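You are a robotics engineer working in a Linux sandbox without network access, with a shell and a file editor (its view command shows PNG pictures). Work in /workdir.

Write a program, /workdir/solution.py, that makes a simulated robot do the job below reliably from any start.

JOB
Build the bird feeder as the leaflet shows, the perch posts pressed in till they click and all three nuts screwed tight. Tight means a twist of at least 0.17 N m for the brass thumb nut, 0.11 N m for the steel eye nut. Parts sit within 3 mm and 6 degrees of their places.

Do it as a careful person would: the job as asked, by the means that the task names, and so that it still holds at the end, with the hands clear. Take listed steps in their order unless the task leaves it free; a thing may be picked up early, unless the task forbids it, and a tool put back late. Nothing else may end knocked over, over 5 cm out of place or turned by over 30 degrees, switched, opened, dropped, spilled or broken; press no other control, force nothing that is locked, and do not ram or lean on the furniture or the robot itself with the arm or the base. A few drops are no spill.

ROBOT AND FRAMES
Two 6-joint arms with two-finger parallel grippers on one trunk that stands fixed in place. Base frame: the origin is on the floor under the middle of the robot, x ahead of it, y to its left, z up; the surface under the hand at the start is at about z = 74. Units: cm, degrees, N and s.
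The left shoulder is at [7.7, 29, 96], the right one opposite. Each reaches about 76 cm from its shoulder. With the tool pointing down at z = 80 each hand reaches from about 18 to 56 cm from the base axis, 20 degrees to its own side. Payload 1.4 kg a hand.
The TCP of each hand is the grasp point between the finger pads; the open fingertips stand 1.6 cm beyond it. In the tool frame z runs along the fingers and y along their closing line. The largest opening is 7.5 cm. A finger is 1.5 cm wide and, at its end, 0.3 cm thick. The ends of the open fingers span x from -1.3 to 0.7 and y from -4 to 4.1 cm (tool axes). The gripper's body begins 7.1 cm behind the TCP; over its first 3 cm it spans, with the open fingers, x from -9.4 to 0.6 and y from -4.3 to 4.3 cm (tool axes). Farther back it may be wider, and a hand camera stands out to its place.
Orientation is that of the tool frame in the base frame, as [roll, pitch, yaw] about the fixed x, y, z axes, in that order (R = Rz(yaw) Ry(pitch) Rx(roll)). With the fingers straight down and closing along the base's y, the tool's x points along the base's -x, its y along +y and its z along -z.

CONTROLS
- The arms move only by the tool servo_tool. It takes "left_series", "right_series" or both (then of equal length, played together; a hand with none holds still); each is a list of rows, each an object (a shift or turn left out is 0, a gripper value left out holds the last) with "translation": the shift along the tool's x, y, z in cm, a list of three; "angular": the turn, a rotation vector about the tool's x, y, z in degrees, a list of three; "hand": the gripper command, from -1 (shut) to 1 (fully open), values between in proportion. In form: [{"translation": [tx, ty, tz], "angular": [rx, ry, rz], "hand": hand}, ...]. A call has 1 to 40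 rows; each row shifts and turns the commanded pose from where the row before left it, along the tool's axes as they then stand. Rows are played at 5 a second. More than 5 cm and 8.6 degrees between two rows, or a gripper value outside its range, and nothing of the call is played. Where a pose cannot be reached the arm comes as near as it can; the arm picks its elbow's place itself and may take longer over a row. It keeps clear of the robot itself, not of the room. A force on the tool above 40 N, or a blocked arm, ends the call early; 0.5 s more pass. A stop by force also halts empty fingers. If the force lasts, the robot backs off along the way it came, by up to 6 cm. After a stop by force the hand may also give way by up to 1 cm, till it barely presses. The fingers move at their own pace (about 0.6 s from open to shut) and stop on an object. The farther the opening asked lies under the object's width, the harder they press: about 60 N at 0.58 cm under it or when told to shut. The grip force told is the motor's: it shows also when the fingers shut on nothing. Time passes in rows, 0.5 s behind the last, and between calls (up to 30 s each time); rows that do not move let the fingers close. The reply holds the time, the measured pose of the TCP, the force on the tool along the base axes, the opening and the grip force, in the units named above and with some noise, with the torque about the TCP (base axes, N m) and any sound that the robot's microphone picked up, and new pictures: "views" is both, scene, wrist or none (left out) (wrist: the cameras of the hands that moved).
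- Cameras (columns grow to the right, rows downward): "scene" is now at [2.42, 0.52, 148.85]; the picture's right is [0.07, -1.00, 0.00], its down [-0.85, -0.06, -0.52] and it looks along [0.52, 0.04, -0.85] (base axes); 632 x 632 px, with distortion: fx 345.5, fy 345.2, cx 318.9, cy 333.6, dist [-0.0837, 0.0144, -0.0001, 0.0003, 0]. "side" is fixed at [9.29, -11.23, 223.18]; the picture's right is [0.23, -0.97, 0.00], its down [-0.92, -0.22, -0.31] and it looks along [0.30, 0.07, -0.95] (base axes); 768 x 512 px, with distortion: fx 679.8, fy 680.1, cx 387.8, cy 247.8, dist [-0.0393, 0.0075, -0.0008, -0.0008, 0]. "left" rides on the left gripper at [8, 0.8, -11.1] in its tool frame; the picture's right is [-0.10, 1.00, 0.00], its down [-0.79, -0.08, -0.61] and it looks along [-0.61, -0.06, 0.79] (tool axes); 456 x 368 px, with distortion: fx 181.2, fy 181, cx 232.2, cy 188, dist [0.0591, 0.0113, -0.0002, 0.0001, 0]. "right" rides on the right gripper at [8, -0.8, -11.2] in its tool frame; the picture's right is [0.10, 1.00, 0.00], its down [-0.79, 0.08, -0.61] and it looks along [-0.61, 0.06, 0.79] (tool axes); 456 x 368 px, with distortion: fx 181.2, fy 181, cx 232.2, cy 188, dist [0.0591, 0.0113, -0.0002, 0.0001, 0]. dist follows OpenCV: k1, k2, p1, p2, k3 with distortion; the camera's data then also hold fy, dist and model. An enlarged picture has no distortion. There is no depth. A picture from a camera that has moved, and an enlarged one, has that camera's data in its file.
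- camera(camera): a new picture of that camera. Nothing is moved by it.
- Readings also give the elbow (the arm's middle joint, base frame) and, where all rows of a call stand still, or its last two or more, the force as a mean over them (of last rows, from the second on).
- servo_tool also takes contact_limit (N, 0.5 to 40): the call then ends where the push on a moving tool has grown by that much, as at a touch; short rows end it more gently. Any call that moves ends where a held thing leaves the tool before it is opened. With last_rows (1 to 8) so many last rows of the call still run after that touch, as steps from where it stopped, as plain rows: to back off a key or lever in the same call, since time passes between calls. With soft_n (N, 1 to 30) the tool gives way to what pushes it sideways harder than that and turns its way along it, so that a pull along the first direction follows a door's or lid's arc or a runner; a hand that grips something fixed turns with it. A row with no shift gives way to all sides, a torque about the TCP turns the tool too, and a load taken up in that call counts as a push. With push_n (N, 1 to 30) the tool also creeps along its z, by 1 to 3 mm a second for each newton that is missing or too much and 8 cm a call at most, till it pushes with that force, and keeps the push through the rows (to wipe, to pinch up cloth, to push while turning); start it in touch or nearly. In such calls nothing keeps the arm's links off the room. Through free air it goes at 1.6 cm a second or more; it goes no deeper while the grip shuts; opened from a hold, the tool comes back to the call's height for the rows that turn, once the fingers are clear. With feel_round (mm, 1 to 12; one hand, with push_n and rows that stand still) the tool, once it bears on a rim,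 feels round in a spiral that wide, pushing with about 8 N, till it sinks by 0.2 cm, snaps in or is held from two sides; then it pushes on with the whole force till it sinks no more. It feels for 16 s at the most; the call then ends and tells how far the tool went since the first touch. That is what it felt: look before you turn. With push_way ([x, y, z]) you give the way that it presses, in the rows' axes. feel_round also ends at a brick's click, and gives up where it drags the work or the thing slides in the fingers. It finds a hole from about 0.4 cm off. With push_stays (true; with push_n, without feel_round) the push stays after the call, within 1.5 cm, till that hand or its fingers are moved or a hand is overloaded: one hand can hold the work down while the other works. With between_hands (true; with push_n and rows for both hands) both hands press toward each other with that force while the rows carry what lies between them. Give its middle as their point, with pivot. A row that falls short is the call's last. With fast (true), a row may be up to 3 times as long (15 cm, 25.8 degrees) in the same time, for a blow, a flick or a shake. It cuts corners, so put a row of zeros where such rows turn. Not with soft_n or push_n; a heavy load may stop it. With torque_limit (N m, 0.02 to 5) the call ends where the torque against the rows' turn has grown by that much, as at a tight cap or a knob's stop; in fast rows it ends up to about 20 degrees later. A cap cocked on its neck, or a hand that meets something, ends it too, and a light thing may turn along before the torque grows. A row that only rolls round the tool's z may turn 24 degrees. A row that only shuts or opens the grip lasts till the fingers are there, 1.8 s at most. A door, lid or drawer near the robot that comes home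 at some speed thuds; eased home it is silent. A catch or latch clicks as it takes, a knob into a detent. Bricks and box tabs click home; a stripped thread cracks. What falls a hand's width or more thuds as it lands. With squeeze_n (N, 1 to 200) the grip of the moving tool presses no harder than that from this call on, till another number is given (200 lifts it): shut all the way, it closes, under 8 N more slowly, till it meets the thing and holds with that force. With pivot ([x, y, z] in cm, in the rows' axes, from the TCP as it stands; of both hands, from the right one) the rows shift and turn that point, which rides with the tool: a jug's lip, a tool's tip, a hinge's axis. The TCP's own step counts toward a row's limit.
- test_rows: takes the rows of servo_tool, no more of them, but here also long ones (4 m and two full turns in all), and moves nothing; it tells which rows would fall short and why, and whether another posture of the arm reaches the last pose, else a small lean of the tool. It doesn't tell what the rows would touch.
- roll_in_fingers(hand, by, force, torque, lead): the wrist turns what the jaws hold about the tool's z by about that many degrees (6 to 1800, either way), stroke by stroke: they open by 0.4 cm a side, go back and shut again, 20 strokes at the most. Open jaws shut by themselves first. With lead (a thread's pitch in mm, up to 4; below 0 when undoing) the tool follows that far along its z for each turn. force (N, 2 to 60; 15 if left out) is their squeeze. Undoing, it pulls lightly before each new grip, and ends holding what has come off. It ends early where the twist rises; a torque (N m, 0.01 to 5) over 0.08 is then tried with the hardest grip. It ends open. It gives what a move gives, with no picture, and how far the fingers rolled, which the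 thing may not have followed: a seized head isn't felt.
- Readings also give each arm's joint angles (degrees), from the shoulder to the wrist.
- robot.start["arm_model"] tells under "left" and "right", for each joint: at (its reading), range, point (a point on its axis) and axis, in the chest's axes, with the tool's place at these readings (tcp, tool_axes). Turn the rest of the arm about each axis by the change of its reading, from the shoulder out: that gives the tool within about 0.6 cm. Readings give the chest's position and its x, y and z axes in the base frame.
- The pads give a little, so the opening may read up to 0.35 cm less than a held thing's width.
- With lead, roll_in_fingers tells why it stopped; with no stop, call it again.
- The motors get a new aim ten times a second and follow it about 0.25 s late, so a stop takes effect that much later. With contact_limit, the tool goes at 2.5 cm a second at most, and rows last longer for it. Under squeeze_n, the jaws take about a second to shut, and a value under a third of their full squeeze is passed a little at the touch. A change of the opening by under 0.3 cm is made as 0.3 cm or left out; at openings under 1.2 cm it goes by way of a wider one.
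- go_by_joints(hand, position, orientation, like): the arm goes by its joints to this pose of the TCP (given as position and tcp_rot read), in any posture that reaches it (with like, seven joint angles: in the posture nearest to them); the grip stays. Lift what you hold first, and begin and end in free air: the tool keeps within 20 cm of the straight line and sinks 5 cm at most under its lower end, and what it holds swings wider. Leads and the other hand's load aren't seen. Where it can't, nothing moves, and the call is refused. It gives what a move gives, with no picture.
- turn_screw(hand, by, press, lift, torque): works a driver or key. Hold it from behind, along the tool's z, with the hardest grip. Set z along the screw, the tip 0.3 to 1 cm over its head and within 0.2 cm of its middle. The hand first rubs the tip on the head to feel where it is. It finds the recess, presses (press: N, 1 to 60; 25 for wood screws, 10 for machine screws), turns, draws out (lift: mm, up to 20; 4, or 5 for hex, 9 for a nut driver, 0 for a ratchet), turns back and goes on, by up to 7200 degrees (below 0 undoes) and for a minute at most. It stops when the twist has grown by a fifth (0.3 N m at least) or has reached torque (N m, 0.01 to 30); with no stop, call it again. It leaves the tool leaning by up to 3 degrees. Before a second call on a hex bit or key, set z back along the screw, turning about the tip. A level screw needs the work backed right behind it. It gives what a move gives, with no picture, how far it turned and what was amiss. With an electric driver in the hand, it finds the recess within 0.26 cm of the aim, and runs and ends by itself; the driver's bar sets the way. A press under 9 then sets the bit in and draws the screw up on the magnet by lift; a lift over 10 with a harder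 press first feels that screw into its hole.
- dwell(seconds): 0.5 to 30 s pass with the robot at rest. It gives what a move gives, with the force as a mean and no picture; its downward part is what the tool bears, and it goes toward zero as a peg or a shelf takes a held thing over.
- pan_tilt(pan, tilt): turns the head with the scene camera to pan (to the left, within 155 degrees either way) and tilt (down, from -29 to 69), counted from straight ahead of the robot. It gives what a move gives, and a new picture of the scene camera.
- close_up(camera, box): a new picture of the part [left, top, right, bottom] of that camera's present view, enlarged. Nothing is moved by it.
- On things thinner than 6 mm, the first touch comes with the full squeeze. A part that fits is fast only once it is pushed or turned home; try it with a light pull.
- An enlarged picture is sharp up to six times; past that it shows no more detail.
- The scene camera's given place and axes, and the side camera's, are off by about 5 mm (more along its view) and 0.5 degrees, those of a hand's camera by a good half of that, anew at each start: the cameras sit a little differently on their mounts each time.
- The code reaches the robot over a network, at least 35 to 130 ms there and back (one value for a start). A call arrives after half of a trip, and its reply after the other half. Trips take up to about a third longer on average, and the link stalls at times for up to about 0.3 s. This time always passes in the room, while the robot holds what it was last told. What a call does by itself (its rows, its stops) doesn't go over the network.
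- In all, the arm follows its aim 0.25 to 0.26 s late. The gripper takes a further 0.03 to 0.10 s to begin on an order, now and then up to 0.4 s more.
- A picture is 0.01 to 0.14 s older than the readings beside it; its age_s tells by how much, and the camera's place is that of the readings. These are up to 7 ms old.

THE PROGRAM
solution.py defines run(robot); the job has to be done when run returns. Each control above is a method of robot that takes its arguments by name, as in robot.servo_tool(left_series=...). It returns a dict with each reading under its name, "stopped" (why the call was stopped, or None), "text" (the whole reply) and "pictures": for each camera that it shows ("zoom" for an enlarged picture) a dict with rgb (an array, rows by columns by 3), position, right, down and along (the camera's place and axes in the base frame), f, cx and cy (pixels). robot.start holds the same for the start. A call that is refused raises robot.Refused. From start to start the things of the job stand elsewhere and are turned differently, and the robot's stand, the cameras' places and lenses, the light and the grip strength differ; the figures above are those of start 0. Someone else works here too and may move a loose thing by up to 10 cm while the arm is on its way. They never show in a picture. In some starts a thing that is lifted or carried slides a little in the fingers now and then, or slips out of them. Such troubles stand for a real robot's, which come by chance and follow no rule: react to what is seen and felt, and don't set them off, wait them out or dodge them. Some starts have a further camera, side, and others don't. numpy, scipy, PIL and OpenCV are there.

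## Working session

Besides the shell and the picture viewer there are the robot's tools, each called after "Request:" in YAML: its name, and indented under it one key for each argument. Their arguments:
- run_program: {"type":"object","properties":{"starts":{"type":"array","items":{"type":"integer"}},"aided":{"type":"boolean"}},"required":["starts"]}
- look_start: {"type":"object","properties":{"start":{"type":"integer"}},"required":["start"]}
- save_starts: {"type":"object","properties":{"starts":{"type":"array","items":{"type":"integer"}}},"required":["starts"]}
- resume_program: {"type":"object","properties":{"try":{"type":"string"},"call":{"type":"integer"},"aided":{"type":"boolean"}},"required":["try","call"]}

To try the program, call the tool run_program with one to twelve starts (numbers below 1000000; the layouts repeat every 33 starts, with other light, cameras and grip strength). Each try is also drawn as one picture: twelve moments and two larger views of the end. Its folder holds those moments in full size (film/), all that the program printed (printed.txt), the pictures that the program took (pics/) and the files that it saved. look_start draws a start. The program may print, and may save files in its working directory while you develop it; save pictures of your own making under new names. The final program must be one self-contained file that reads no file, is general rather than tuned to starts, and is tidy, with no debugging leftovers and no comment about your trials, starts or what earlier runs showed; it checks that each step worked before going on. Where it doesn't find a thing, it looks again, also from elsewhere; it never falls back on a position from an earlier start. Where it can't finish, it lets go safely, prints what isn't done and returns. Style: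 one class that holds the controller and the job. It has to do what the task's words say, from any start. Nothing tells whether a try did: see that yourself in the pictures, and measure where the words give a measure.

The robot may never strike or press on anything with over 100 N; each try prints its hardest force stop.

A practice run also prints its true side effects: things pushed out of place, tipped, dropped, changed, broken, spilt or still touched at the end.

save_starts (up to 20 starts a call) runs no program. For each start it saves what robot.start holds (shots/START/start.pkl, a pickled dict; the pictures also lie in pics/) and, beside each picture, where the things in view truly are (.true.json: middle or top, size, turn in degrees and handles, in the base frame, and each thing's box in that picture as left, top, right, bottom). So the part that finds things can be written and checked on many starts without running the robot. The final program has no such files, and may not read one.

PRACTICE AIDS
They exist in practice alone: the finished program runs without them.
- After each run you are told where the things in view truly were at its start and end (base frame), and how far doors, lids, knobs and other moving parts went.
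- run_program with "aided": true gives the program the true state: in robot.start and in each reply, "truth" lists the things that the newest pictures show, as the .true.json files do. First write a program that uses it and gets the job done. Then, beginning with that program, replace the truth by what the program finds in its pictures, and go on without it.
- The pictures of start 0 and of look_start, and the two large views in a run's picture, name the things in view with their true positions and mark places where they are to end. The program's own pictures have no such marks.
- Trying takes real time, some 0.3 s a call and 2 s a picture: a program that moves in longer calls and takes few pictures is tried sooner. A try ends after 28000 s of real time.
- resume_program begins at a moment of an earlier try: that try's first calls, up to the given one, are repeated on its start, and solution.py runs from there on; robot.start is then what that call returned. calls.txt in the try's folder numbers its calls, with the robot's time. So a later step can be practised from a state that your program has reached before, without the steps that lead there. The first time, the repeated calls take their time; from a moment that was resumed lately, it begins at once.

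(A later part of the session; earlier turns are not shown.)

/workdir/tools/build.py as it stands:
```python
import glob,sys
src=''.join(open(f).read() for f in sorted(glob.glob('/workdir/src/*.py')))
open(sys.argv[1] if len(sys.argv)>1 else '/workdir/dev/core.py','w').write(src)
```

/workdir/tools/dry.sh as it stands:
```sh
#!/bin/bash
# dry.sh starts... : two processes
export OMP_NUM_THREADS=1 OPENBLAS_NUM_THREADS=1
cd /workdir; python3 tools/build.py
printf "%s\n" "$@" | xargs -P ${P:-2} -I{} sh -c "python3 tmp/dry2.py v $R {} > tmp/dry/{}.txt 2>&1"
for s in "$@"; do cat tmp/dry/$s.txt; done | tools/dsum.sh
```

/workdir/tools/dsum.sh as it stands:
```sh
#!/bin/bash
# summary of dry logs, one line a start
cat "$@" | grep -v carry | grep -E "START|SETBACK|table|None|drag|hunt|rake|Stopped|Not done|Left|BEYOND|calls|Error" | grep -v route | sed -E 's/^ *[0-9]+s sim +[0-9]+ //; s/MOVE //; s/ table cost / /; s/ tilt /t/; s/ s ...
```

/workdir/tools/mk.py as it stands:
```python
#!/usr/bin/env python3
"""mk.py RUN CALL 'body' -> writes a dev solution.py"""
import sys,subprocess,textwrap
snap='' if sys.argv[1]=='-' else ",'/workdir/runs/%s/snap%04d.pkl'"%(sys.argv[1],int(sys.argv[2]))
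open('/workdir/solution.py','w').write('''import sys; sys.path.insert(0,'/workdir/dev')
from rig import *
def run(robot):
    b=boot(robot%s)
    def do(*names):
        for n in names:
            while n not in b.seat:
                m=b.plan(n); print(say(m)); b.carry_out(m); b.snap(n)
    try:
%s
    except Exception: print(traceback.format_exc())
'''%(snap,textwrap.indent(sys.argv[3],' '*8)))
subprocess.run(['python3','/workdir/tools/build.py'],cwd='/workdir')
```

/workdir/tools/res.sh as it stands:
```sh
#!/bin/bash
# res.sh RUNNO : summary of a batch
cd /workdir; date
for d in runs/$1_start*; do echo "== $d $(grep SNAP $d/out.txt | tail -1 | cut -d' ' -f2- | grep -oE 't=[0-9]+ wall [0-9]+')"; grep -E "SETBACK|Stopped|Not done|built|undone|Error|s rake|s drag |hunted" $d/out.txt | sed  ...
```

```bash
cd /workdir; ls shots | tr '\n' ' '; W=700 timeout 570 tools/dry.sh 1 5 6 12 21 25 30 20
```

```text
0 1 10 11 12 13 14 15 16 17 18 19 2 3 4 5 6 7 8 9 
START 1 [38. 1.]: None; rake wedge left 5.67724703575081 [ 5.81 -1.51 0. ] 40.0; post 4 right 3.3 w1.6t15s0; post 3 right 3.9 w1.6t0s0; post 1 right 3.9 w1.6t5s0; post 2 left 9.1 w1.6t40s46; calls 542 pics 495;
START 5 [47. 6.]: pan 2 right 2.8 w4.0t0s0; drag floor [-7. -3. 0.] ; post 1 right 3.5 w1.6t0s0; post 3 right 4.1 w1.6t15s0; post 2 right 7.4 w1.6t45s0; post 4 right 5.2 w1.6t40s15; drag rack [ 0. -10. 0.] ; rake eye right 10.116963091479562 [-5.94 0.88 0. ] 54.999999999999986; end 1 right 1.6 w1.8t20s0; None; drag rack [-5. 3. 0.] ; thumb 2 left 4.0 w2.5t40s0; eye right 18.8 w3.2t50s24; drag rack [5. 7.01 0. ] ; calls 683 pics 589;
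START 6 [53. 3.]: drag floor [0. 4. 0.] ; pan 1 left 4.1 w4.0t0s0; drag floor [-13. -3. 0.] ; post 1 right 3.5 w1.6t0s0; post 2 right 4.5 w1.6t20s0; cup 1 right 4.2 w4.8t0s0; end 2 right 2.4 w1.8t35s0; None; drag rack [-10. -6. 0.] ; roof left 5.1 w2.4t55s0; thumb 2 right 3.7 w2.5t40s0; eye left 18.7 w3.2t50s24; drag rack [10.04 5.99 0. ] ; calls 677 pics 593;
START 12 [66. 10.]: drag floor [-13. 0. 0.] ; pan 2 right 2.4 w4.0t15s0; pan 1 left 5.2 w4.0t30s0; drag floor [-10. -3. 0.] ; None; drag rack [0. 6. 0.] ; None; rake post 4 right 9.667154629869394 [-5.59 2.17 0. ] 62.500000000000014; post 4 right 6.3 w1.6t50s0; cup 1 right 2.0 w4.8t50s0; end 1 right 3.2 w1.8t50s0; None; drag rack [-13. -10. 0.] ; thumb 2 right 2.8 w2.5t0s0; drag rack [12.74 3.75 0. ] ; calls 767 pics 648;
START 21 [46. 9.]: drag floor [-15. -5. 0.] ; post 1 right 3.5 w1.6t0s0; post 2 right 12.8 w1.0t10s24; drag rack [ 0. 10. 0.] ; post 2 right 8.0 w4.0t35s0; post 3 right 10.2 w1.6t50s45; drag rack [ 0.02 -10. 0. ] ; calls 557 pics 510;
START 25 [47. -7.]: drag floor [-7. 3. 0.] ; post 1 right 4.2 w1.6t0s0; post 3 right 6.2 w1.6t40s0; None; drag rack [-7.5 0. 0. ] ; post 4 right 8.8 w4.0t50s0; post 4 left 3.3 w1.6t40s0; eye right 16.0 w2.0t49s24; drag rack [ 7.5 -0. 0. ] ; calls 640 pics 556;
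START 30 [45. 11.]: drag floor [-5. -1. 0.] ; post 1 right 3.7 w1.6t5s0; post 4 right 4.5 w4.0t20s0; cup 1 right 0.3 w4.8t0s0; thumb 1 right 4.4 w2.5t40s0; eye right 12.8 w2.0t51s0; calls 537 pics 499;
START 20 [49. -3.]: drag floor [-10. 1. 0.] ; post 3 right 3.1 w1.6t10s0; post 4 right 11.9 w1.0t40s0; drag rack [0. 6. 0.] ; post 4 right 3.6 w1.6t40s0; drag rack [ 0. -6. 0.] ; calls 580 pics 521;
```

```bash
cd /workdir; for s in 1 5 6 12 21 25 30 20; do grep -hE "built|Not done|undone|SETBACK" tmp/dry/$s.txt | cut -c1-150 | tr '\n' ';'; echo; done; python3 tools/mk.py - 0 "b.build()"; cat solution.py
```

```text
The bird feeder is built.;
The bird feeder is built.;
The bird feeder is built.;
The bird feeder is built.;
The bird feeder is built.;
The bird feeder is built.;
The bird feeder is built.;
The bird feeder is built.;
import sys; sys.path.insert(0,'/workdir/dev')
from rig import *
def run(robot):
    b=boot(robot)
    def do(*names):
        for n in names:
            while n not in b.seat:
                m=b.plan(n); print(say(m)); b.carry_out(m); b.snap(n)
    try:
        b.build()
    except Exception: print(traceback.format_exc())
```

Request:
run_program:
  starts: [32,33,34,38,39,45,49,58,60,61,62,63]

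```text
start 32: the program ran to its end; ended at 922 s after 739 calls; force stops 1, the hardest at 40 N; side effects: gr peg block tipped; gr feeder floor on the floor; gr wedge on the floor; gr seed pan0 on the floor; gr water0 on the floor; gr perch0 on the floor; picture: runs/044_start32/film.png
truly, at the start (base frame, cm): feeder floor middle [38.0, 3.0, 82.5], turned -90.0 degrees; seed wedge middle [22.3, 14.8, 75.8], turned 113.0 degrees; steel seed pan middle [21.9, -2.0, 74.9], turned 118.0 degrees; blue water cup middle [65.5, -39.0, 75.5], turned -103.0 degrees; perch rail middle [29.7, 36.1, 74.5], turned -90.0 degrees; hopper end middle [49.9, -18.0, 80.8], turned -84.0 degrees; clear hopper pane middle [48.3, -28.8, 78.4], turned -84.0 degrees; steel seed pan middle [34.9, -46.0, 74.9], turned 54.0 degrees; blue water cup middle [25.5, -32.1, 75.5], turned -11.0 degrees; perch rail middle [34.0, 35.5, 74.5], turned -92.0 degrees; hopper end middle [52.3, -39.0, 80.8], turned 96.0 degrees; clear hopper pane middle [53.8, -28.2, 78.4], turned -84.0 degrees; green feeder roof middle [47.0, 41.5, 76.7], turned -73.0 degrees; hanger bar middle [24.6, 41.9, 74.8], turned -91.0 degrees; green perch post middle [36.7, -36.1, 74.8], turned 116.0 degrees; green perch post middle [55.1, -11.6, 74.8], turned -36.0 degrees
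truly, at the end (base frame, cm): feeder floor middle [2.8, -51.9, 10.6], turned -25.0 degrees; seed wedge middle [-9.0, -42.5, 1.3], turned -160.0 degrees; steel seed pan middle [-13.0, -59.3, 1.9], turned -173.0 degrees; blue water cup middle [-60.2, -64.8, 2.3], turned -31.0 degrees; perch rail middle [-25.8, -27.2, 0.5], turned -158.0 degrees; hopper end middle [-26.9, -37.1, 0.9], turned 62.0 degrees; clear hopper pane middle [48.3, -28.8, 78.4], turned -83.0 degrees; steel seed pan middle [-9.3, -32.5, 0.9], turned -123.0 degrees; blue water cup middle [8.2, -59.9, 2.3], turned -103.0 degrees; perch rail middle [-9.6, -58.9, 0.5], turned 175.0 degrees; hopper end middle [-5.1, -50.3, 87.4], turned -31.0 degrees; clear hopper pane middle [53.8, -28.2, 78.4], turned -83.0 degrees; green feeder roof middle [47.0, 41.5, 76.7], turned -73.0 degrees; hanger bar middle [24.6, 41.9, 74.8], turned -91.0 degrees; green perch post middle [6.7, -44.6, 21.9], turned 104.0 degrees; green perch post middle [7.6, -63.2, 3.9], turned 12.0 degrees

start 33: the program ran to its end; ended at 1923 s after 1747 calls; force stops 0; side effects: gr feeder floor on the floor; gr wedge on the floor; gr seed pan0 on the floor; gr water0 on the floor; gr gable0 on the floor; gr seed pan1 on the floor; picture: runs/044_start33/film.png
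truly, at the start (base frame, cm): feeder floor middle [53.6, 11.2, 82.5], turned 88.0 degrees; seed wedge middle [36.9, 13.7, 75.8], turned -75.0 degrees; steel seed pan middle [33.6, -0.6, 74.9], turned -66.0 degrees; blue water cup middle [46.2, -30.6, 75.5], turned 170.0 degrees; perch rail middle [38.7, 38.8, 74.5], turned -90.0 degrees; hopper end middle [56.6, -11.3, 80.8], turned -87.0 degrees; clear hopper pane middle [54.3, -22.0, 78.4], turned -87.0 degrees; steel seed pan middle [33.9, -17.5, 74.9], turned -84.0 degrees; blue water cup middle [42.0, -38.8, 75.5], turned -26.0 degrees; perch rail middle [43.1, 40.3, 74.5], turned -90.0 degrees; hopper end middle [57.6, -32.4, 80.8], turned 93.0 degrees; clear hopper pane middle [59.9, -21.7, 78.4], turned -87.0 degrees; green feeder roof middle [69.1, 41.5, 76.7], turned -179.0 degrees; hanger bar middle [33.7, 34.0, 74.8], turned -99.0 degrees; green perch post middle [42.5, -8.4, 76.7], turned -77.0 degrees; green perch post middle [67.5, 3.2, 74.8], turned -71.0 degrees
truly, at the end (base frame, cm): feeder floor middle [-5.1, 53.7, 8.5], turned -92.0 degrees; seed wedge middle [-5.1, 53.6, 2.8], turned -92.0 degrees; steel seed pan middle [-0.2, 53.4, 1.9], turned 88.0 degrees; blue water cup middle [-4.7, 65.5, 2.5], turned -127.0 degrees; perch rail middle [3.1, 53.3, 4.3], turned -92.0 degrees; hopper end middle [-5.3, 46.2, 7.2], turned 88.0 degrees; clear hopper pane middle [-8.4, 53.7, 7.8], turned 88.0 degrees; steel seed pan middle [-10.0, 53.7, 1.9], turned 88.0 degrees; blue water cup middle [-5.5, 41.9, 2.5], turned 78.0 degrees; perch rail middle [-13.3, 53.9, 4.3], turned -92.0 degrees; hopper end middle [-4.8, 61.2, 7.3], turned -92.0 degrees; clear hopper pane middle [-1.7, 53.4, 7.8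], turned 88.0 degrees; green feeder roof middle [-5.0, 53.6, 12.6], turned -92.0 degrees; hanger bar middle [-5.1, 53.7, 16.1], turned -92.0 degrees; green perch post middle [2.8, 43.4, 3.1], turned -128.0 degrees; green perch post middle [-13.6, 44.0, 3.1], turned -103.0 degrees

start 34: the program ran to its end; ended at 1227 s after 988 calls; force stops 0; side effects: none; picture: runs/044_start34/film.png
truly, at the start (base frame, cm): feeder floor middle [37.6, 0.6, 82.5], turned -91.0 degrees; seed wedge middle [17.8, 12.9, 75.8], turned -93.0 degrees; steel seed pan middle [22.5, -10.3, 74.9], turned -100.0 degrees; blue water cup middle [30.8, -48.1, 75.5], turned 59.0 degrees; perch rail middle [29.7, 31.5, 74.5], turned -92.0 degrees; hopper end middle [47.1, -22.7, 80.8], turned -89.0 degrees; clear hopper pane middle [44.4, -33.3, 78.4], turned -89.0 degrees; steel seed pan middle [24.1, -24.0, 74.9], turned -71.0 degrees; blue water cup middle [27.8, -39.6, 75.5], turned 51.0 degrees; perch rail middle [38.3, 34.6, 74.5], turned -98.0 degrees; hopper end middle [47.4, -43.9, 80.8], turned 91.0 degrees; clear hopper pane middle [50.0, -33.3, 78.4], turned -89.0 degrees; green feeder roof middle [60.7, 27.7, 76.7], turned 68.0 degrees; hanger bar middle [24.1, 23.0, 74.8], turned -96.0 degrees; green perch post middle [56.0, -6.4, 74.8], turned 33.0 degrees; green perch post middle [19.1, -47.4, 74.8], turned 57.0 degrees
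truly, at the end (base frame, cm): feeder floor middle [37.7, 0.7, 82.5], turned -91.0 degrees; seed wedge middle [37.8, 0.8, 76.8], turned -91.0 degrees; steel seed pan middle [42.6, 0.7, 75.9], turned -91.0 degrees; blue water cup middle [37.9, 12.4, 76.5], turned -31.0 degrees; perch rail middle [29.5, 0.9, 78.3], turned 89.0 degrees; hopper end middle [37.8, 8.1, 81.2], turned -91.0 degrees; clear hopper pane middle [41.1, 0.7, 81.8], turned -91.0 degrees; steel seed pan middle [32.7, 0.8, 75.9], turned -91.0 degrees; blue water cup middle [37.4, -11.1, 76.5], turned 95.0 degrees; perch rail middle [45.9, 0.5, 78.3], turned 89.0 degrees; hopper end middle [37.6, -6.7, 81.2], turned 89.0 degrees; clear hopper pane middle [34.3, 0.7, 81.8], turned -91.0 degrees; green feeder roof middle [60.7, 27.7, 76.7], turned 68.0 degrees; hanger bar middle [44.6, 28.5, 74.8], turned -80.0 degrees; green perch post middle [45.7, -9.5, 77.1], turned -10.0 degrees; green perch post middle [29.7, 10.9, 77.1], turned 70.0 degrees

start 38: the program ran to its end; ended at 1999 s after 1586 calls; force stops 0; side effects: gr peg block was pushed out of place; picture: runs/044_start38/film.png
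truly, at the start (base frame, cm): feeder floor middle [47.5, 5.5, 82.5], turned -94.0 degrees; seed wedge middle [32.3, 11.3, 75.8], turned -92.0 degrees; steel seed pan middle [31.8, -4.8, 74.9], turned -78.0 degrees; blue water cup middle [34.6, -15.7, 75.5], turned -123.0 degrees; perch rail middle [39.1, 35.9, 74.5], turned -86.0 degrees; hopper end middle [57.7, -18.2, 80.8], turned -90.0 degrees; clear hopper pane middle [54.9, -28.8, 78.4], turned -90.0 degrees; steel seed pan middle [40.1, -46.6, 74.9], turned -176.0 degrees; blue water cup middle [33.5, -25.7, 75.5], turned -39.0 degrees; perch rail middle [48.1, 39.1, 74.5], turned -86.0 degrees; hopper end middle [57.7, -39.4, 80.8], turned 90.0 degrees; clear hopper pane middle [60.5, -28.8, 78.4], turned -90.0 degrees; green feeder roof middle [59.9, 44.0, 76.7], turned 85.0 degrees; hanger bar middle [32.0, 29.9, 74.8], turned -83.0 degrees; green perch post middle [41.0, -26.3, 74.8], turned -9.0 degrees; green perch post middle [67.3, -11.3, 74.8], turned -8.0 degrees
truly, at the end (base frame, cm): feeder floor middle [41.6, 3.8, 82.5], turned -96.0 degrees; seed wedge middle [41.7, 3.8, 76.8], turned -96.0 degrees; steel seed pan middle [36.6, 4.2, 75.9], turned -96.0 degrees; blue water cup middle [42.7, 15.5, 76.5], turned 84.0 degrees; perch rail middle [33.5, 4.6, 78.3], turned -96.0 degrees; hopper end middle [42.3, 11.1, 81.2], turned -96.0 degrees; clear hopper pane middle [44.9, 3.5, 81.8], turned 84.0 degrees; steel seed pan middle [46.5, 3.2, 75.9], turned -96.0 degrees; blue water cup middle [40.4, -7.9, 76.5], turned -14.0 degrees; perch rail middle [49.7, 2.9, 78.3], turned 84.0 degrees; hopper end middle [40.8, -3.5, 81.2], turned 84.0 degrees; clear hopper pane middle [38.1, 4.1,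 81.8], turned 84.0 degrees; green feeder roof middle [41.5, 3.8, 86.5], turned -96.0 degrees; hanger bar middle [41.6, 3.7, 90.1], turned -96.0 degrees; green perch post middle [32.4, -5.3, 77.1], turned 116.0 degrees; green perch post middle [50.8, 12.9, 77.1], turned 94.0 degrees

start 39: the program ran to its end; ended at 1697 s after 1436 calls; force stops 0; side effects: gr peg block was pushed out of place; gr pane0 is still touched; picture: runs/044_start39/film.png
truly, at the start (base frame, cm): feeder floor middle [53.0, 3.0, 82.5], turned -90.0 degrees; seed wedge middle [38.7, 15.2, 75.8], turned -76.0 degrees; steel seed pan middle [37.1, -5.8, 74.9], turned -90.0 degrees; blue water cup middle [37.2, -42.9, 75.5], turned 157.0 degrees; perch rail middle [43.7, 34.8, 74.5], turned 88.0 degrees; hopper end middle [64.8, -18.3, 80.8], turned -88.0 degrees; clear hopper pane middle [62.4, -29.0, 78.4], turned -88.0 degrees; steel seed pan middle [34.5, -23.1, 74.9], turned -92.0 degrees; blue water cup middle [44.4, -31.3, 75.5], turned 157.0 degrees; perch rail middle [54.8, 31.9, 74.5], turned -83.0 degrees; hopper end middle [65.6, -39.5, 80.8], turned 92.0 degrees; clear hopper pane middle [68.0, -28.8, 78.4], turned -88.0 degrees; green feeder roof middle [71.7, 40.8, 76.7], turned -20.0 degrees; hanger bar middle [36.6, 41.5, 74.8], turned 100.0 degrees; green perch post middle [45.1, -16.5, 74.8], turned 32.0 degrees; green perch post middle [56.0, -49.1, 74.8], turned 111.0 degrees
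truly, at the end (base frame, cm): feeder floor middle [39.9, 4.4, 82.5], turned -93.0 degrees; seed wedge middle [39.8, 4.3, 76.8], turned 87.0 degrees; steel seed pan middle [44.8, 4.0, 75.9], turned -93.0 degrees; blue water cup middle [39.2, -7.4, 76.5], turned 166.0 degrees; perch rail middle [31.7, 4.8, 78.3], turned -93.0 degrees; hopper end middle [40.2, 11.9, 82.0], turned -103.0 degrees; clear hopper pane middle [43.2, 3.9, 90.6], turned 89.0 degrees; steel seed pan middle [34.9, 4.7, 75.9], turned 87.0 degrees; blue water cup middle [40.5, 16.2, 76.5], turned -71.0 degrees; perch rail middle [48.0, 3.9, 78.3], turned -93.0 degrees; hopper end middle [39.4, -3.1, 81.3], turned 87.0 degrees; clear hopper pane middle [36.3, 4.8, 81.6], turned 88.0 degrees; green feeder roof middle [71.7, 40.8, 76.7], turned -20.0 degrees; hanger bar middle [36.6, 41.5, 74.8], turned 100.0 degrees; green perch post middle [31.1, -5.2, 77.1], turned -70.0 degrees; green perch post middle [48.6, 13.9, 77.1], turned 54.0 degrees

start 45: the program ran to its end; ended at 1166 s after 785 calls; force stops 0; side effects: none; picture: runs/044_start45/film.png
truly, at the start (base frame, cm): feeder floor middle [66.7, 10.4, 82.5], turned 92.0 degrees; seed wedge middle [47.4, 22.5, 75.8], turned -8.0 degrees; steel seed pan middle [46.0, 7.5, 74.9], turned 7.0 degrees; blue water cup middle [41.0, -28.1, 75.5], turned 178.0 degrees; perch rail middle [49.1, 38.3, 74.5], turned -97.0 degrees; hopper end middle [68.6, -11.2, 80.8], turned -89.0 degrees; clear hopper pane middle [66.0, -21.8, 78.4], turned -89.0 degrees; steel seed pan middle [47.2, -15.6, 74.9], turned 80.0 degrees; blue water cup middle [55.4, -36.4, 75.5], turned -92.0 degrees; perch rail middle [53.7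, 39.5, 74.5], turned -90.0 degrees; hopper end middle [69.0, -32.3, 80.8], turned 91.0 degrees; clear hopper pane middle [71.6, -21.7, 78.4], turned -89.0 degrees; green feeder roof middle [64.4, 47.2, 76.7], turned 89.0 degrees; hanger bar middle [42.2, 40.2, 74.8], turned -101.0 degrees; green perch post middle [79.0, -38.6, 74.8], turned 162.0 degrees; green perch post middle [48.2, -6.2, 74.8], turned -178.0 degrees
truly, at the end (base frame, cm): feeder floor middle [43.0, 9.7, 82.5], turned 92.0 degrees; seed wedge middle [43.0, 9.6, 76.8], turned 92.0 degrees; steel seed pan middle [48.0, 9.8, 75.9], turned -88.0 degrees; blue water cup middle [41.0, -28.1, 75.5], turned 178.0 degrees; perch rail middle [49.1, 38.3, 74.5], turned -97.0 degrees; hopper end middle [68.4, -5.0, 80.8], turned -90.0 degrees; clear hopper pane middle [65.7, -15.7, 78.4], turned -90.0 degrees; steel seed pan middle [38.1, 9.5, 75.9], turned 92.0 degrees; blue water cup middle [55.4, -36.4, 75.5], turned -92.0 degrees; perch rail middle [53.7, 39.5, 74.5], turned -90.0 degrees; hopper end middle [68.6, -26.1, 80.8], turned 90.0 degrees; clear hopper pane middle [71.3, -15.6, 78.4], turned -90.0 degrees; green feeder roof middle [64.4, 47.2, 76.7], turned 89.0 degrees; hanger bar middle [42.2, 40.2, 74.8], turned -101.0 degrees; green perch post middle [81.9, -30.6, 74.8], turned -111.0 degrees; green perch post middle [35.2, -0.7, 77.1], turned 55.0 degrees

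start 49: the program ran to its end; ended at 1485 s after 1288 calls; force stops 0; side effects: none; picture: runs/044_start49/film.png
truly, at the start (base frame, cm): feeder floor middle [45.7, 2.9, 82.5], turned 177.0 degrees; seed wedge middle [26.7, 22.0, 75.8], turned 103.0 degrees; steel seed pan middle [50.3, 22.6, 74.9], turned -19.0 degrees; blue water cup middle [30.6, -44.6, 75.5], turned -120.0 degrees; perch rail middle [33.5, 39.5, 74.5], turned -90.0 degrees; hopper end middle [52.7, -13.2, 80.8], turned -90.0 degrees; clear hopper pane middle [49.9, -23.8, 78.4], turned -90.0 degrees; steel seed pan middle [25.9, -15.3, 74.9], turned 100.0 degrees; blue water cup middle [57.9, -40.7, 75.5], turned -90.0 degrees; perch rail middle [38.8, 38.4, 74.5], turned -93.0 degrees; hopper end middle [52.7, -34.4, 80.8], turned 90.0 degrees; clear hopper pane middle [55.5, -23.8, 78.4], turned -90.0 degrees; green feeder roof middle [51.6, 42.2, 76.7], turned -77.0 degrees; hanger bar middle [27.3, 42.9, 74.8], turned -72.0 degrees; green perch post middle [27.7, -28.2, 74.8], turned 7.0 degrees; green perch post middle [25.9, 6.8, 74.8], turned 87.0 degrees
truly, at the end (base frame, cm): feeder floor middle [35.3, 3.8, 82.5], turned 175.0 degrees; seed wedge middle [35.3, 3.8, 76.8], turned 175.0 degrees; steel seed pan middle [35.8, 8.7, 75.9], turned -5.0 degrees; blue water cup middle [47.0, 2.8, 76.5], turned -65.0 degrees; perch rail middle [36.0, 11.9, 78.3], turned -5.0 degrees; hopper end middle [27.9, 4.4, 81.2], turned -5.0 degrees; clear hopper pane middle [35.7, 7.1, 81.8], turned 175.0 degrees; steel seed pan middle [34.8, -1.1, 75.9], turned -4.0 degrees; blue water cup middle [23.6, 4.8, 76.5], turned 115.0 degrees; perch rail middle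 [34.5, -4.4, 78.3], turned 175.0 degrees; hopper end middle [42.6, 3.1, 81.2], turned 174.0 degrees; clear hopper pane middle [34.9, 0.4, 81.8], turned 175.0 degrees; green feeder roof middle [35.3, 3.8, 86.5], turned 175.0 degrees; hanger bar middle [35.3, 3.8, 90.1], turned 175.0 degrees; green perch post middle [46.0, 11.1, 77.1], turned 141.0 degrees; green perch post middle [26.1, 12.9, 77.1], turned -177.0 degrees

start 58: the program ran to its end; ended at 1885 s after 1589 calls; force stops 0; side effects: gr peg block was pushed out of place; gr eye is still touched; picture: runs/044_start58/film.png
truly, at the start (base frame, cm): feeder floor middle [47.6, -7.7, 82.5], turned -89.0 degrees; seed wedge middle [31.0, -0.5, 75.8], turned -93.0 degrees; steel seed pan middle [32.7, -15.0, 74.9], turned -87.0 degrees; blue water cup middle [33.3, -45.8, 75.5], turned -139.0 degrees; perch rail middle [38.8, 25.7, 74.5], turned -96.0 degrees; hopper end middle [56.3, -28.0, 80.8], turned -89.0 degrees; clear hopper pane middle [53.7, -38.6, 78.4], turned -89.0 degrees; steel seed pan middle [32.9, -31.8, 74.9], turned -87.0 degrees; blue water cup middle [43.3, -59.9, 75.5], turned -78.0 degrees; perch rail middle [49.1, 23.2, 74.5], turned -99.0 degrees; hopper end middle [56.6, -49.2, 80.8], turned 91.0 degrees; clear hopper pane middle [59.3, -38.5, 78.4], turned -89.0 degrees; green feeder roof middle [62.0, 29.7, 76.7], turned -90.0 degrees; hanger bar middle [31.4, 23.2, 74.8], turned 99.0 degrees; green perch post middle [27.9, -10.5, 74.8], turned -57.0 degrees; green perch post middle [62.4, -21.0, 74.8], turned 134.0 degrees
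truly, at the end (base frame, cm): feeder floor middle [43.0, -5.8, 82.5], turned -97.0 degrees; seed wedge middle [43.1, -5.9, 76.8], turned -97.0 degrees; steel seed pan middle [38.1, -5.2, 75.9], turned -97.0 degrees; blue water cup middle [41.7, -17.5, 76.5], turned -71.0 degrees; perch rail middle [34.9, -4.8, 78.3], turned 83.0 degrees; hopper end middle [43.9, 1.5, 81.2], turned -96.0 degrees; clear hopper pane middle [46.4, -6.2, 81.8], turned 83.0 degrees; steel seed pan middle [47.9, -6.5, 75.9], turned -97.0 degrees; blue water cup middle [44.5, 5.8, 76.5], turned 131.0 degrees; perch rail middle [51.2, -6.8, 78.3], turned 83.0 degrees; hopper end middle [42.2, -13.2, 81.2], turned 83.0 degrees; clear hopper pane middle [39.7, -5.4, 81.8], turned 83.0 degrees; green feeder roof middle [43.0, -5.9, 86.5], turned -97.0 degrees; hanger bar middle [43.1, -5.8, 90.1], turned 83.0 degrees; green perch post middle [33.7, -14.8, 77.1], turned 125.0 degrees; green perch post middle [52.4, 3.1, 77.1], turned 53.0 degrees

start 60: the program ran to its end; ended at 1752 s after 1385 calls; force stops 0; side effects: none; picture: runs/044_start60/film.png
truly, at the start (base frame, cm): feeder floor middle [47.1, 8.0, 82.5], turned -89.0 degrees; seed wedge middle [32.8, 19.0, 75.8], turned -99.0 degrees; steel seed pan middle [27.9, -0.6, 74.9], turned -91.0 degrees; blue water cup middle [42.3, -34.9, 75.5], turned -34.0 degrees; perch rail middle [34.0, 40.5, 74.5], turned -94.0 degrees; hopper end middle [54.8, -12.4, 80.8], turned -86.0 degrees; clear hopper pane middle [52.7, -23.2, 78.4], turned -86.0 degrees; steel seed pan middle [30.3, -15.2, 74.9], turned 6.0 degrees; blue water cup middle [50.6, -45.1, 75.5], turned -11.0 degrees; perch rail middle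 [39.1, 39.3, 74.5], turned -90.0 degrees; hopper end middle [56.2, -33.6, 80.8], turned 94.0 degrees; clear hopper pane middle [58.3, -22.8, 78.4], turned -86.0 degrees; green feeder roof middle [51.4, 37.0, 76.7], turned -105.0 degrees; hanger bar middle [27.0, 38.6, 74.8], turned -72.0 degrees; green perch post middle [29.8, 8.5, 74.8], turned 32.0 degrees; green perch post middle [67.8, -29.3, 74.8], turned 137.0 degrees
truly, at the end (base frame, cm): feeder floor middle [41.5, 8.9, 82.5], turned -89.0 degrees; seed wedge middle [41.5, 8.9, 76.8], turned -88.0 degrees; steel seed pan middle [36.5, 8.7, 75.9], turned -88.0 degrees; blue water cup middle [41.8, -2.9, 76.5], turned -1.0 degrees; perch rail middle [33.3, 8.6, 78.3], turned 92.0 degrees; hopper end middle [41.2, 16.2, 81.2], turned -89.0 degrees; clear hopper pane middle [44.8, 9.0, 81.8], turned -88.0 degrees; steel seed pan middle [46.4, 8.9, 75.9], turned 91.0 degrees; blue water cup middle [41.1, 20.6, 76.5], turned 141.0 degrees; perch rail middle [49.7, 9.1, 78.3], turned 91.0 degrees; hopper end middle [41.6, 1.5, 81.2], turned 92.0 degrees; clear hopper pane middle [38.0, 8.8, 81.8], turned -88.0 degrees; green feeder roof middle [41.5, 8.8, 86.5], turned 91.0 degrees; hanger bar middle [41.4, 9.0, 90.1], turned -88.0 degrees; green perch post middle [33.0, 18.7, 77.1], turned -130.0 degrees; green perch post middle [49.4, 19.1, 77.1], turned 163.0 degrees

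start 61: the program ran to its end; ended at 1439 s after 1229 calls; force stops 0; side effects: none; picture: runs/044_start61/film.png
truly, at the start (base frame, cm): feeder floor middle [39.2, 12.3, 82.5], turned -91.0 degrees; seed wedge middle [22.2, 19.1, 75.8], turned -116.0 degrees; steel seed pan middle [54.9, 7.2, 74.9], turned 98.0 degrees; blue water cup middle [39.2, -40.2, 75.5], turned -18.0 degrees; perch rail middle [29.1, 48.5, 74.5], turned -88.0 degrees; hopper end middle [48.1, -7.7, 80.8], turned -88.0 degrees; clear hopper pane middle [45.6, -18.4, 78.4], turned -88.0 degrees; steel seed pan middle [22.7, -8.7, 74.9], turned -69.0 degrees; blue water cup middle [23.8, -38.7, 75.5], turned 148.0 degrees; perch rail middle [34.4, 46.2, 74.5], turned -90.0 degrees; hopper end middle [48.7, -28.9, 80.8], turned 92.0 degrees; clear hopper pane middle [51.2, -18.2, 78.4], turned -88.0 degrees; green feeder roof middle [49.5, 44.7, 76.7], turned 44.0 degrees; hanger bar middle [21.7, 50.8, 74.8], turned -75.0 degrees; green perch post middle [31.2, -24.8, 74.8], turned -51.0 degrees; green perch post middle [25.3, -27.8, 74.8], turned 12.0 degrees
truly, at the end (base frame, cm): feeder floor middle [39.1, 12.3, 82.5], turned -92.0 degrees; seed wedge middle [39.1, 12.3, 76.8], turned 89.0 degrees; steel seed pan middle [34.2, 12.4, 75.9], turned 89.0 degrees; blue water cup middle [39.5, 24.1, 76.5], turned 146.0 degrees; perch rail middle [47.3, 12.0, 78.3], turned 88.0 degrees; hopper end middle [39.3, 19.7, 81.2], turned -92.0 degrees; clear hopper pane middle [42.4, 12.2, 81.8], turned -92.0 degrees; steel seed pan middle [44.0, 12.2, 75.9], turned -91.0 degrees; blue water cup middle [38.7, 0.4, 76.5], turned 42.0 degrees; perch rail middle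 [30.9, 12.5, 78.3], turned 88.0 degrees; hopper end middle [38.9, 4.9, 81.2], turned 88.0 degrees; clear hopper pane middle [35.8, 12.4, 81.8], turned -92.0 degrees; green feeder roof middle [39.1, 12.3, 86.5], turned -92.0 degrees; hanger bar middle [39.1, 12.3, 90.1], turned 88.0 degrees; green perch post middle [31.3, 22.5, 77.1], turned 92.0 degrees; green perch post middle [30.6, 2.6, 77.1], turned -93.0 degrees

start 62: the program ran to its end; ended at 1700 s after 1336 calls; force stops 0; side effects: none; picture: runs/044_start62/film.png
truly, at the start (base frame, cm): feeder floor middle [41.6, 13.3, 82.5], turned -88.0 degrees; seed wedge middle [25.0, 24.6, 75.8], turned -93.0 degrees; steel seed pan middle [26.5, 11.0, 74.9], turned -83.0 degrees; blue water cup middle [40.1, -41.4, 75.5], turned -178.0 degrees; perch rail middle [29.7, 43.4, 74.5], turned 90.0 degrees; hopper end middle [52.2, -8.3, 80.8], turned -89.0 degrees; clear hopper pane middle [49.6, -19.0, 78.4], turned -89.0 degrees; steel seed pan middle [26.2, -30.6, 74.9], turned 55.0 degrees; blue water cup middle [33.7, -20.3, 75.5], turned 176.0 degrees; perch rail middle [35.2, 41.8, 74.5], turned -98.0 degrees; hopper end middle [52.6, -29.5, 80.8], turned 91.0 degrees; clear hopper pane middle [55.2, -18.9, 78.4], turned -89.0 degrees; green feeder roof middle [49.6, 43.7, 76.7], turned -96.0 degrees; hanger bar middle [24.8, 43.2, 74.8], turned -83.0 degrees; green perch post middle [71.6, -14.7, 74.8], turned -105.0 degrees; green perch post middle [73.7, -28.3, 74.8], turned -7.0 degrees
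truly, at the end (base frame, cm): feeder floor middle [42.0, 13.5, 82.5], turned -89.0 degrees; seed wedge middle [42.0, 13.6, 76.8], turned -89.0 degrees; steel seed pan middle [46.9, 13.6, 75.9], turned -89.0 degrees; blue water cup middle [41.7, 25.3, 76.5], turned -161.0 degrees; perch rail middle [33.8, 13.3, 78.3], turned -89.0 degrees; hopper end middle [41.8, 20.9, 81.2], turned -88.0 degrees; clear hopper pane middle [45.5, 13.7, 81.8], turned -89.0 degrees; steel seed pan middle [37.0, 13.4, 75.9], turned 91.0 degrees; blue water cup middle [42.3, 1.8, 76.5], turned 119.0 degrees; perch rail middle [50.2, 13.7, 78.3], turned 91.0 degrees; hopper end middle [42.2, 6.1, 81.2], turned 92.0 degrees; clear hopper pane middle [38.7, 13.4, 81.8], turned -88.0 degrees; green feeder roof middle [41.9, 13.4, 86.5], turned 92.0 degrees; hanger bar middle [42.0, 13.5, 90.1], turned 92.0 degrees; green perch post middle [50.4, 3.7, 77.1], turned 155.0 degrees; green perch post middle [49.9, 23.7, 77.1], turned -67.0 degrees

start 63: the program ran to its end; ended at 1575 s after 1400 calls; force stops 0; side effects: gr feeder floor on the floor; gr wedge on the floor; gr seed pan0 on the floor; gr water0 on the floor; gr gable0 on the floor; gr seed pan1 on the floor; picture: runs/044_start63/film.png
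truly, at the start (base frame, cm): feeder floor middle [44.2, 11.2, 82.5], turned -88.0 degrees; seed wedge middle [28.8, 22.9, 75.8], turned -81.0 degrees; steel seed pan middle [28.2, 1.6, 74.9], turned -99.0 degrees; blue water cup middle [34.7, -35.2, 75.5], turned 140.0 degrees; perch rail middle [34.1, 48.4, 74.5], turned -90.0 degrees; hopper end middle [51.0, -8.6, 80.8], turned -89.0 degrees; clear hopper pane middle [48.3, -19.2, 78.4], turned -89.0 degrees; steel seed pan middle [30.6, -15.1, 74.9], turned 99.0 degrees; blue water cup middle [25.8, -31.6, 75.5], turned 51.0 degrees; perch rail middle [41.5, 41.3, 74.5], turned -78.0 degrees; hopper end middle [51.3, -29.8, 80.8], turned 91.0 degrees; clear hopper pane middle [53.9, -19.1, 78.4], turned -89.0 degrees; green feeder roof middle [62.5, 49.4, 76.7], turned -31.0 degrees; hanger bar middle [25.9, 43.9, 74.8], turned 108.0 degrees; green perch post middle [58.9, -1.6, 74.8], turned -157.0 degrees; green perch post middle [59.0, 14.0, 74.8], turned 89.0 degrees
truly, at the end (base frame, cm): feeder floor middle [-3.1, 55.7, 8.5], turned 100.0 degrees; seed wedge middle [-3.1, 55.7, 2.8], turned 101.0 degrees; steel seed pan middle [-8.0, 54.7, 1.9], turned 100.0 degrees; blue water cup middle [-1.0, 44.1, 2.5], turned -159.0 degrees; perch rail middle [5.0, 57.2, 4.4], turned -79.0 degrees; hopper end middle [-1.7, 48.4, 7.2], turned 101.0 degrees; clear hopper pane middle [-6.3, 54.9, 7.8], turned 99.0 degrees; steel seed pan middle [1.8, 56.6, 1.9], turned -80.0 degrees; blue water cup middle [-5.3, 67.5, 3.0], turned 104.0 degrees; perch rail middle [-11.2, 54.3, 4.3], turned 100.0 degrees; hopper end middle [-4.5, 63.0, 7.2], turned -81.0 degrees; clear hopper pane middle [0.2, 56.4, 7.8],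 turned 101.0 degrees; green feeder roof middle [-3.1, 55.7, 12.6], turned 100.0 degrees; hanger bar middle [-3.1, 55.7, 16.1], turned -80.0 degrees; green perch post middle [-13.0, 64.1, 3.1], turned -150.0 degrees; green perch post middle [3.1, 67.0, 3.1], turned 48.0 degrees
```

```bash
cd /workdir; W=210 tools/res.sh 044
```

```text
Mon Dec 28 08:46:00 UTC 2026
== runs/044_start32 t=913 wall 1793
#690 869s SETBACK stopped in row 17 (right hand): the force on the tool passed its limit at 40 N (the readings are from after the stop) [install, carry_out, deliver, fit_in, lead_in, probe, insist]
#704 883s SETBACK the floor is not to be seen [recover, take_stock, follow]
#718 900s SETBACK the floor is not to be seen [recover, take_stock, follow]
#730 913s SETBACK the floor is not to be seen [recover, take_stock, follow]
#739 913s SETBACK the floor is not to be seen [recover, take_stock, follow]
    elif w[0]=='setback': print('#%d %.0fs SETBACK'%(s.robot.n,s.robot.t),w[1],[(f.name,f.lineno) for f in traceback.extract_tb(w[1].__traceback__)[1:]] if isinstance(w[1],Trouble) else traceback.format_exc());
AssertionError: enough
== runs/044_start33 t=1901 wall 3697
#101 102s drag floor [-6.  0.  0.] ('floor', 'left', (3.7664672050548424))
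#175 197s drag floor [-8. -7.  0.] ('pan 2', 'left', (3.74685155731759))
#260 304s drag rack [-3. -3.  0.] ('pane 1', 'right', (0.5198532387434632))
#762 896s SETBACK end 1 does not go in [install, carry_out, deliver, fit_in, lead_in]
#780 916s SETBACK end 1 sits badly in the fingers [install, deliver]
#896 1035s SETBACK pane 2 does not sit in its place [install, carry_out, deliver, fit_in, check_seat]
#924 1061s SETBACK pane 2 holds fast [install, carry_out, pick, lift_out]
#1575 1783s SETBACK stopped in row 3 (left hand): the held thing left the tool [fasten, tighten, swing]
#1604 1817s SETBACK stopped in row 3 (left hand): the held thing left the tool [fasten, tighten, swing]
#1633 1853s SETBACK stopped in row 3 (left hand): the held thing left the tool [fasten, tighten, swing]
#1710 1894s SETBACK the floor is not to be seen [install, hunt, take_stock, follow]
#1720 1901s SETBACK the floor is not to be seen [recover, take_stock, follow]
#1729 1901s SETBACK the floor is not to be seen [recover, take_stock, follow]
#1738 1901s SETBACK the floor is not to be seen [recover, take_stock, follow]
#1747 1901s SETBACK the floor is not to be seen [recover, take_stock, follow]
    elif w[0]=='setback': print('#%d %.0fs SETBACK'%(s.robot.n,s.robot.t),w[1],[(f.name,f.lineno) for f in traceback.extract_tb(w[1].__traceback__)[1:]] if isinstance(w[1],Trouble) else traceback.format_exc());
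AssertionError: enough
== runs/044_start34 t=1209 wall 2207
hunted; missing ['wedge']
hunted; missing []
#61 52s rake wedge left 7.486609253069033 [ 5.84 -1.37  0.  ] 54.999999999999986
#82 106s SETBACK out of reach [install, make_way, rake, travel, go, insist]
#95 116s rake wedge left 4.059379675791968 [5.75 1.72 0.  ] 45.0
#108 165s raked None [-1.4, 0.4, 3.6]
#430 630s SETBACK the left arm is too short for a pose [install, carry_out, deliver, put_down, glide, commanded]
#517 734s SETBACK post 1 does not go in [install, deliver, fit_in, lead_in]
#944 1209s SETBACK pane 1 does not sit in its place [install, carry_out, deliver, fit_in, check_seat]
#955 1209s SETBACK pane 1 cannot be brought to its place [install]
#966 1209s SETBACK pane 1 cannot be brought to its place [install]
#977 1209s SETBACK pane 1 cannot be brought to its place [install]
#988 1209s SETBACK pane 1 cannot be brought to its place [install]
    elif w[0]=='setback': print('#%d %.0fs SETBACK'%(s.robot.n,s.robot.t),w[1],[(f.name,f.lineno) for f in traceback.extract_tb(w[1].__traceback__)[1:]] if isinstance(w[1],Trouble) else traceback.format_exc());
AssertionError: enough
== runs/044_start38 t=1992 wall 3488
#47 45s SETBACK wedge has been moved [install, carry_out, pick, close_on, make_sure]
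#167 196s drag floor [-6. -3.  0.] ('pan 1', 'right', (4.468184022261388))
#597 769s drag rack [  0. -10.   0.] ('end 2', 'right', (0.4811802987919087))
#616 830s rake eye right 9.906128404424791 [-5.94  0.88  0.  ] 54.999999999999986
#629 850s raked None [3.2, 0.1, 0.8]
#789 1035s drag rack [-7.5  0.   0. ] ('pane 1', 'right', (0.21923599611506753))
#1268 1606s SETBACK the fingers missed eye [install, carry_out, pick, close_on]
#1280 1617s rake eye right 7.663867836831915 [-4.12 -4.36  0.  ] 45.0
#1290 1647s raked None [-1.9, 0.9, 1.8]
#1495 1890s SETBACK stopped in row 3 (left hand): the held thing left the tool [fasten, tighten, swing]
#1498 1895s SETBACK stopped in row 3 (left hand): the held thing left the tool [recover, take_stock, park, go, insist]
#1542 1942s drag rack [ 7.24 10.15  0.  ] ('rack', 'right', (2.9096970313734194))
The bird feeder is built.
== runs/044_start39 t=1695 wall 3213
#63 66s drag floor [0. 4. 0.] ('floor', 'left', (3.9268545136647335))
#116 147s SETBACK pan 2 is not where it was [install, carry_out, pick, close_on, make_sure]
#254 328s drag floor [-13.  -3.   0.] ('floor', 'left', (4.172262265373506))
#845 1116s drag rack [-10.  -3.   0.] ('rack', 'right', (5.245002196174605))
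#954 1222s SETBACK pane 1 does not sit in its place [install, carry_out, deliver, fit_in, check_seat]
#1085 1330s SETBACK pane 1 does not go in [install, carry_out, deliver, fit_in, lead_in]
#1210 1455s SETBACK pane 1 does not go in [install, deliver, fit_in, lead_in]
#1324 1576s SETBACK pane 1 does not go in [install, deliver, fit_in, lead_in]
#1436 1695s SETBACK pane 1 does not go in [install, deliver, fit_in, lead_in]
    elif w[0]=='setback': print('#%d %.0fs SETBACK'%(s.robot.n,s.robot.t),w[1],[(f.name,f.lineno) for f in traceback.extract_tb(w[1].__traceback__)[1:]] if isinstance(w[1],Trouble) else traceback.format_exc());
AssertionError: enough
== runs/044_start45 t=1119 wall 2068
#125 155s drag floor [-13.   0.   0.] ('floor', 'left', (6.88946149197027))
#336 433s drag floor [-10.  -1.   0.] ('floor', 'left', (3.846933607786322))
#459 616s SETBACK post 2 sits badly in the fingers [install, carry_out, deliver]
#470 626s SETBACK post 2 sits badly in the fingers [install, deliver]
hunted; missing ['post 4']
hunted; missing ['post 4']
hunted; missing ['post 4']
hunted; missing ['post 4']
hunted; missing ['post 4']
hunted; missing ['post 4']
hunted; missing ['post 4']
hunted; missing ['post 4']
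hunted; missing []
hunted; missing []
#568 748s drag rack [0. 6. 0.] ('end 2', 'right', (1.1076971510450764))
#588 804s rake post 4 right 9.755036478902369 [-5.61  2.14  0.  ] 62.500000000000014
#600 827s raked None [2.3, -1.2, -0.9]
#612 836s rake post 4 right 10.692012860241917 [-5.65  2.01  0.  ] 65.0
#627 870s raked None [3.5, -1.3, -2.5]
#645 900s SETBACK post 4 is not where it was [install, carry_out, pick, close_on, make_sure]
#658 909s rake post 4 right 10.948631229891857 [-5.89 -1.13  0.  ] 65.0
#674 945s raked None [2.8, 0.1, -0.4]
#686 955s rake post 4 right 11.732411751766605 [-5.88 -1.2   0.  ] 65.0
#700 986s raked None [1.9, 0.7, -1.5]
#715 1010s SETBACK post 4 is not where it was [install, carry_out, pick, close_on, make_sure]
hunted; missing ['post 4']
hunted; missing ['post 4']
hunted; missing ['post 4']
hunted; missing ['post 4']
hunted; missing ['post 4']
hunted; missing ['post 4']
hunted; missing ['post 4']
hunted; missing ['post 4']
hunted; missing []
hunted; missing []
#761 1074s SETBACK post 4 cannot be brought to its place [install]
#774 1119s SETBACK post 4 cannot be brought to its place [install]
#785 1119s SETBACK post 4 cannot be brought to its place [install]
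    elif w[0]=='setback': print('#%d %.0fs SETBACK'%(s.robot.n,s.robot.t),w[1],[(f.name,f.lineno) for f in traceback.extract_tb(w[1].__traceback__)[1:]] if isinstance(w[1],Trouble) else traceback.format_exc());
AssertionError: enough
== runs/044_start49 t=1484 wall 2671
#165 192s drag floor [-11.   1.   0.] ('pan 2', 'left', (4.0703465567048))
#474 579s SETBACK rail 2 has been moved [install, carry_out, pick, close_on, make_sure]
hunted; missing []
hunted; missing []
The bird feeder is built.
== runs/044_start58 t=1885 wall 3342
#138 150s drag floor [-7.  3.  0.] ('pan 1', 'left', (4.344140207970854))
#367 463s drag rack [-7.5  0.   0. ] ('pane 1', 'right', (0.2780953433359326))
#663 827s SETBACK cup 1 does not go in [install, carry_out, deliver, fit_in, lead_in]
#679 843s SETBACK cup 1 sits badly in the fingers [install, deliver]
#1311 1562s SETBACK a part slipped out of the fingers [install, carry_out, pick, lift_out, lift, slide, nudge, play, play]
#1517 1802s SETBACK stopped in row 5 (right hand): the held thing left the tool [fasten, tighten, swing]
#1540 1829s SETBACK stopped in row 5 (right hand): the held thing left the tool [fasten, tighten, swing]
#1543 1834s SETBACK stopped in row 3 (right hand): the held thing left the tool [recover, take_stock, park, go, insist]
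#1566 1859s SETBACK stopped in row 4 (right hand): the held thing left the tool [fasten, tighten, swing]
#1589 1885s SETBACK stopped in row 4 (right hand): the held thing left the tool [fasten, tighten, swing]
    elif w[0]=='setback': print('#%d %.0fs SETBACK'%(s.robot.n,s.robot.t),w[1],[(f.name,f.lineno) for f in traceback.extract_tb(w[1].__traceback__)[1:]] if isinstance(w[1],Trouble) else traceback.format_exc());
AssertionError: enough
== runs/044_start60 t=1750 wall 3029
#142 153s SETBACK the fingers missed post 2 [centre_floor, ease, drag, clear_lane, set_aside, carry_out, pick, close_on]
#155 163s drag floor [-6.  1.  0.] ('floor', 'right', (4.023767708568799))
#302 363s SETBACK post 3 sits badly in the fingers [install, carry_out, pick]
#313 371s SETBACK post 3 sits badly in the fingers [install, deliver]
#387 488s SETBACK post 1 is not where it was [install, carry_out, pick, close_on, make_sure]
hunted; missing ['post 1']
hunted; missing ['post 1']
hunted; missing []
hunted; missing []
The bird feeder is built.
== runs/044_start61 t=1438 wall 2762
#47 43s SETBACK wedge is not where it was [install, carry_out, pick, close_on, make_sure]
The bird feeder is built.
== runs/044_start62 t=1699 wall 2874
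The bird feeder is built.
== runs/044_start63 t=1554 wall 3020
#132 128s drag floor [-4. -1.  0.] ('pan 1', 'left', (3.723547665827513))
#791 906s SETBACK bar is not where it was [install, carry_out, pick, close_on, make_sure]
#1243 1460s SETBACK stopped in row 4 (left hand): the held thing left the tool [fasten, tighten, swing]
#1265 1483s SETBACK stopped in row 5 (left hand): the held thing left the tool [fasten, tighten, swing]
#1287 1507s SETBACK stopped in row 4 (left hand): the held thing left the tool [fasten, tighten, swing]
#1363 1546s SETBACK the floor is not to be seen [install, hunt, take_stock, follow]
#1373 1554s SETBACK the floor is not to be seen [recover, take_stock, follow]
#1382 1554s SETBACK the floor is not to be seen [recover, take_stock, follow]
#1391 1554s SETBACK the floor is not to be seen [recover, take_stock, follow]
#1400 1554s SETBACK the floor is not to be seen [recover, take_stock, follow]
    elif w[0]=='setback': print('#%d %.0fs SETBACK'%(s.robot.n,s.robot.t),w[1],[(f.name,f.lineno) for f in traceback.extract_tb(w[1].__traceback__)[1:]] if isinstance(w[1],Trouble) else traceback.format_exc());
AssertionError: enough
```

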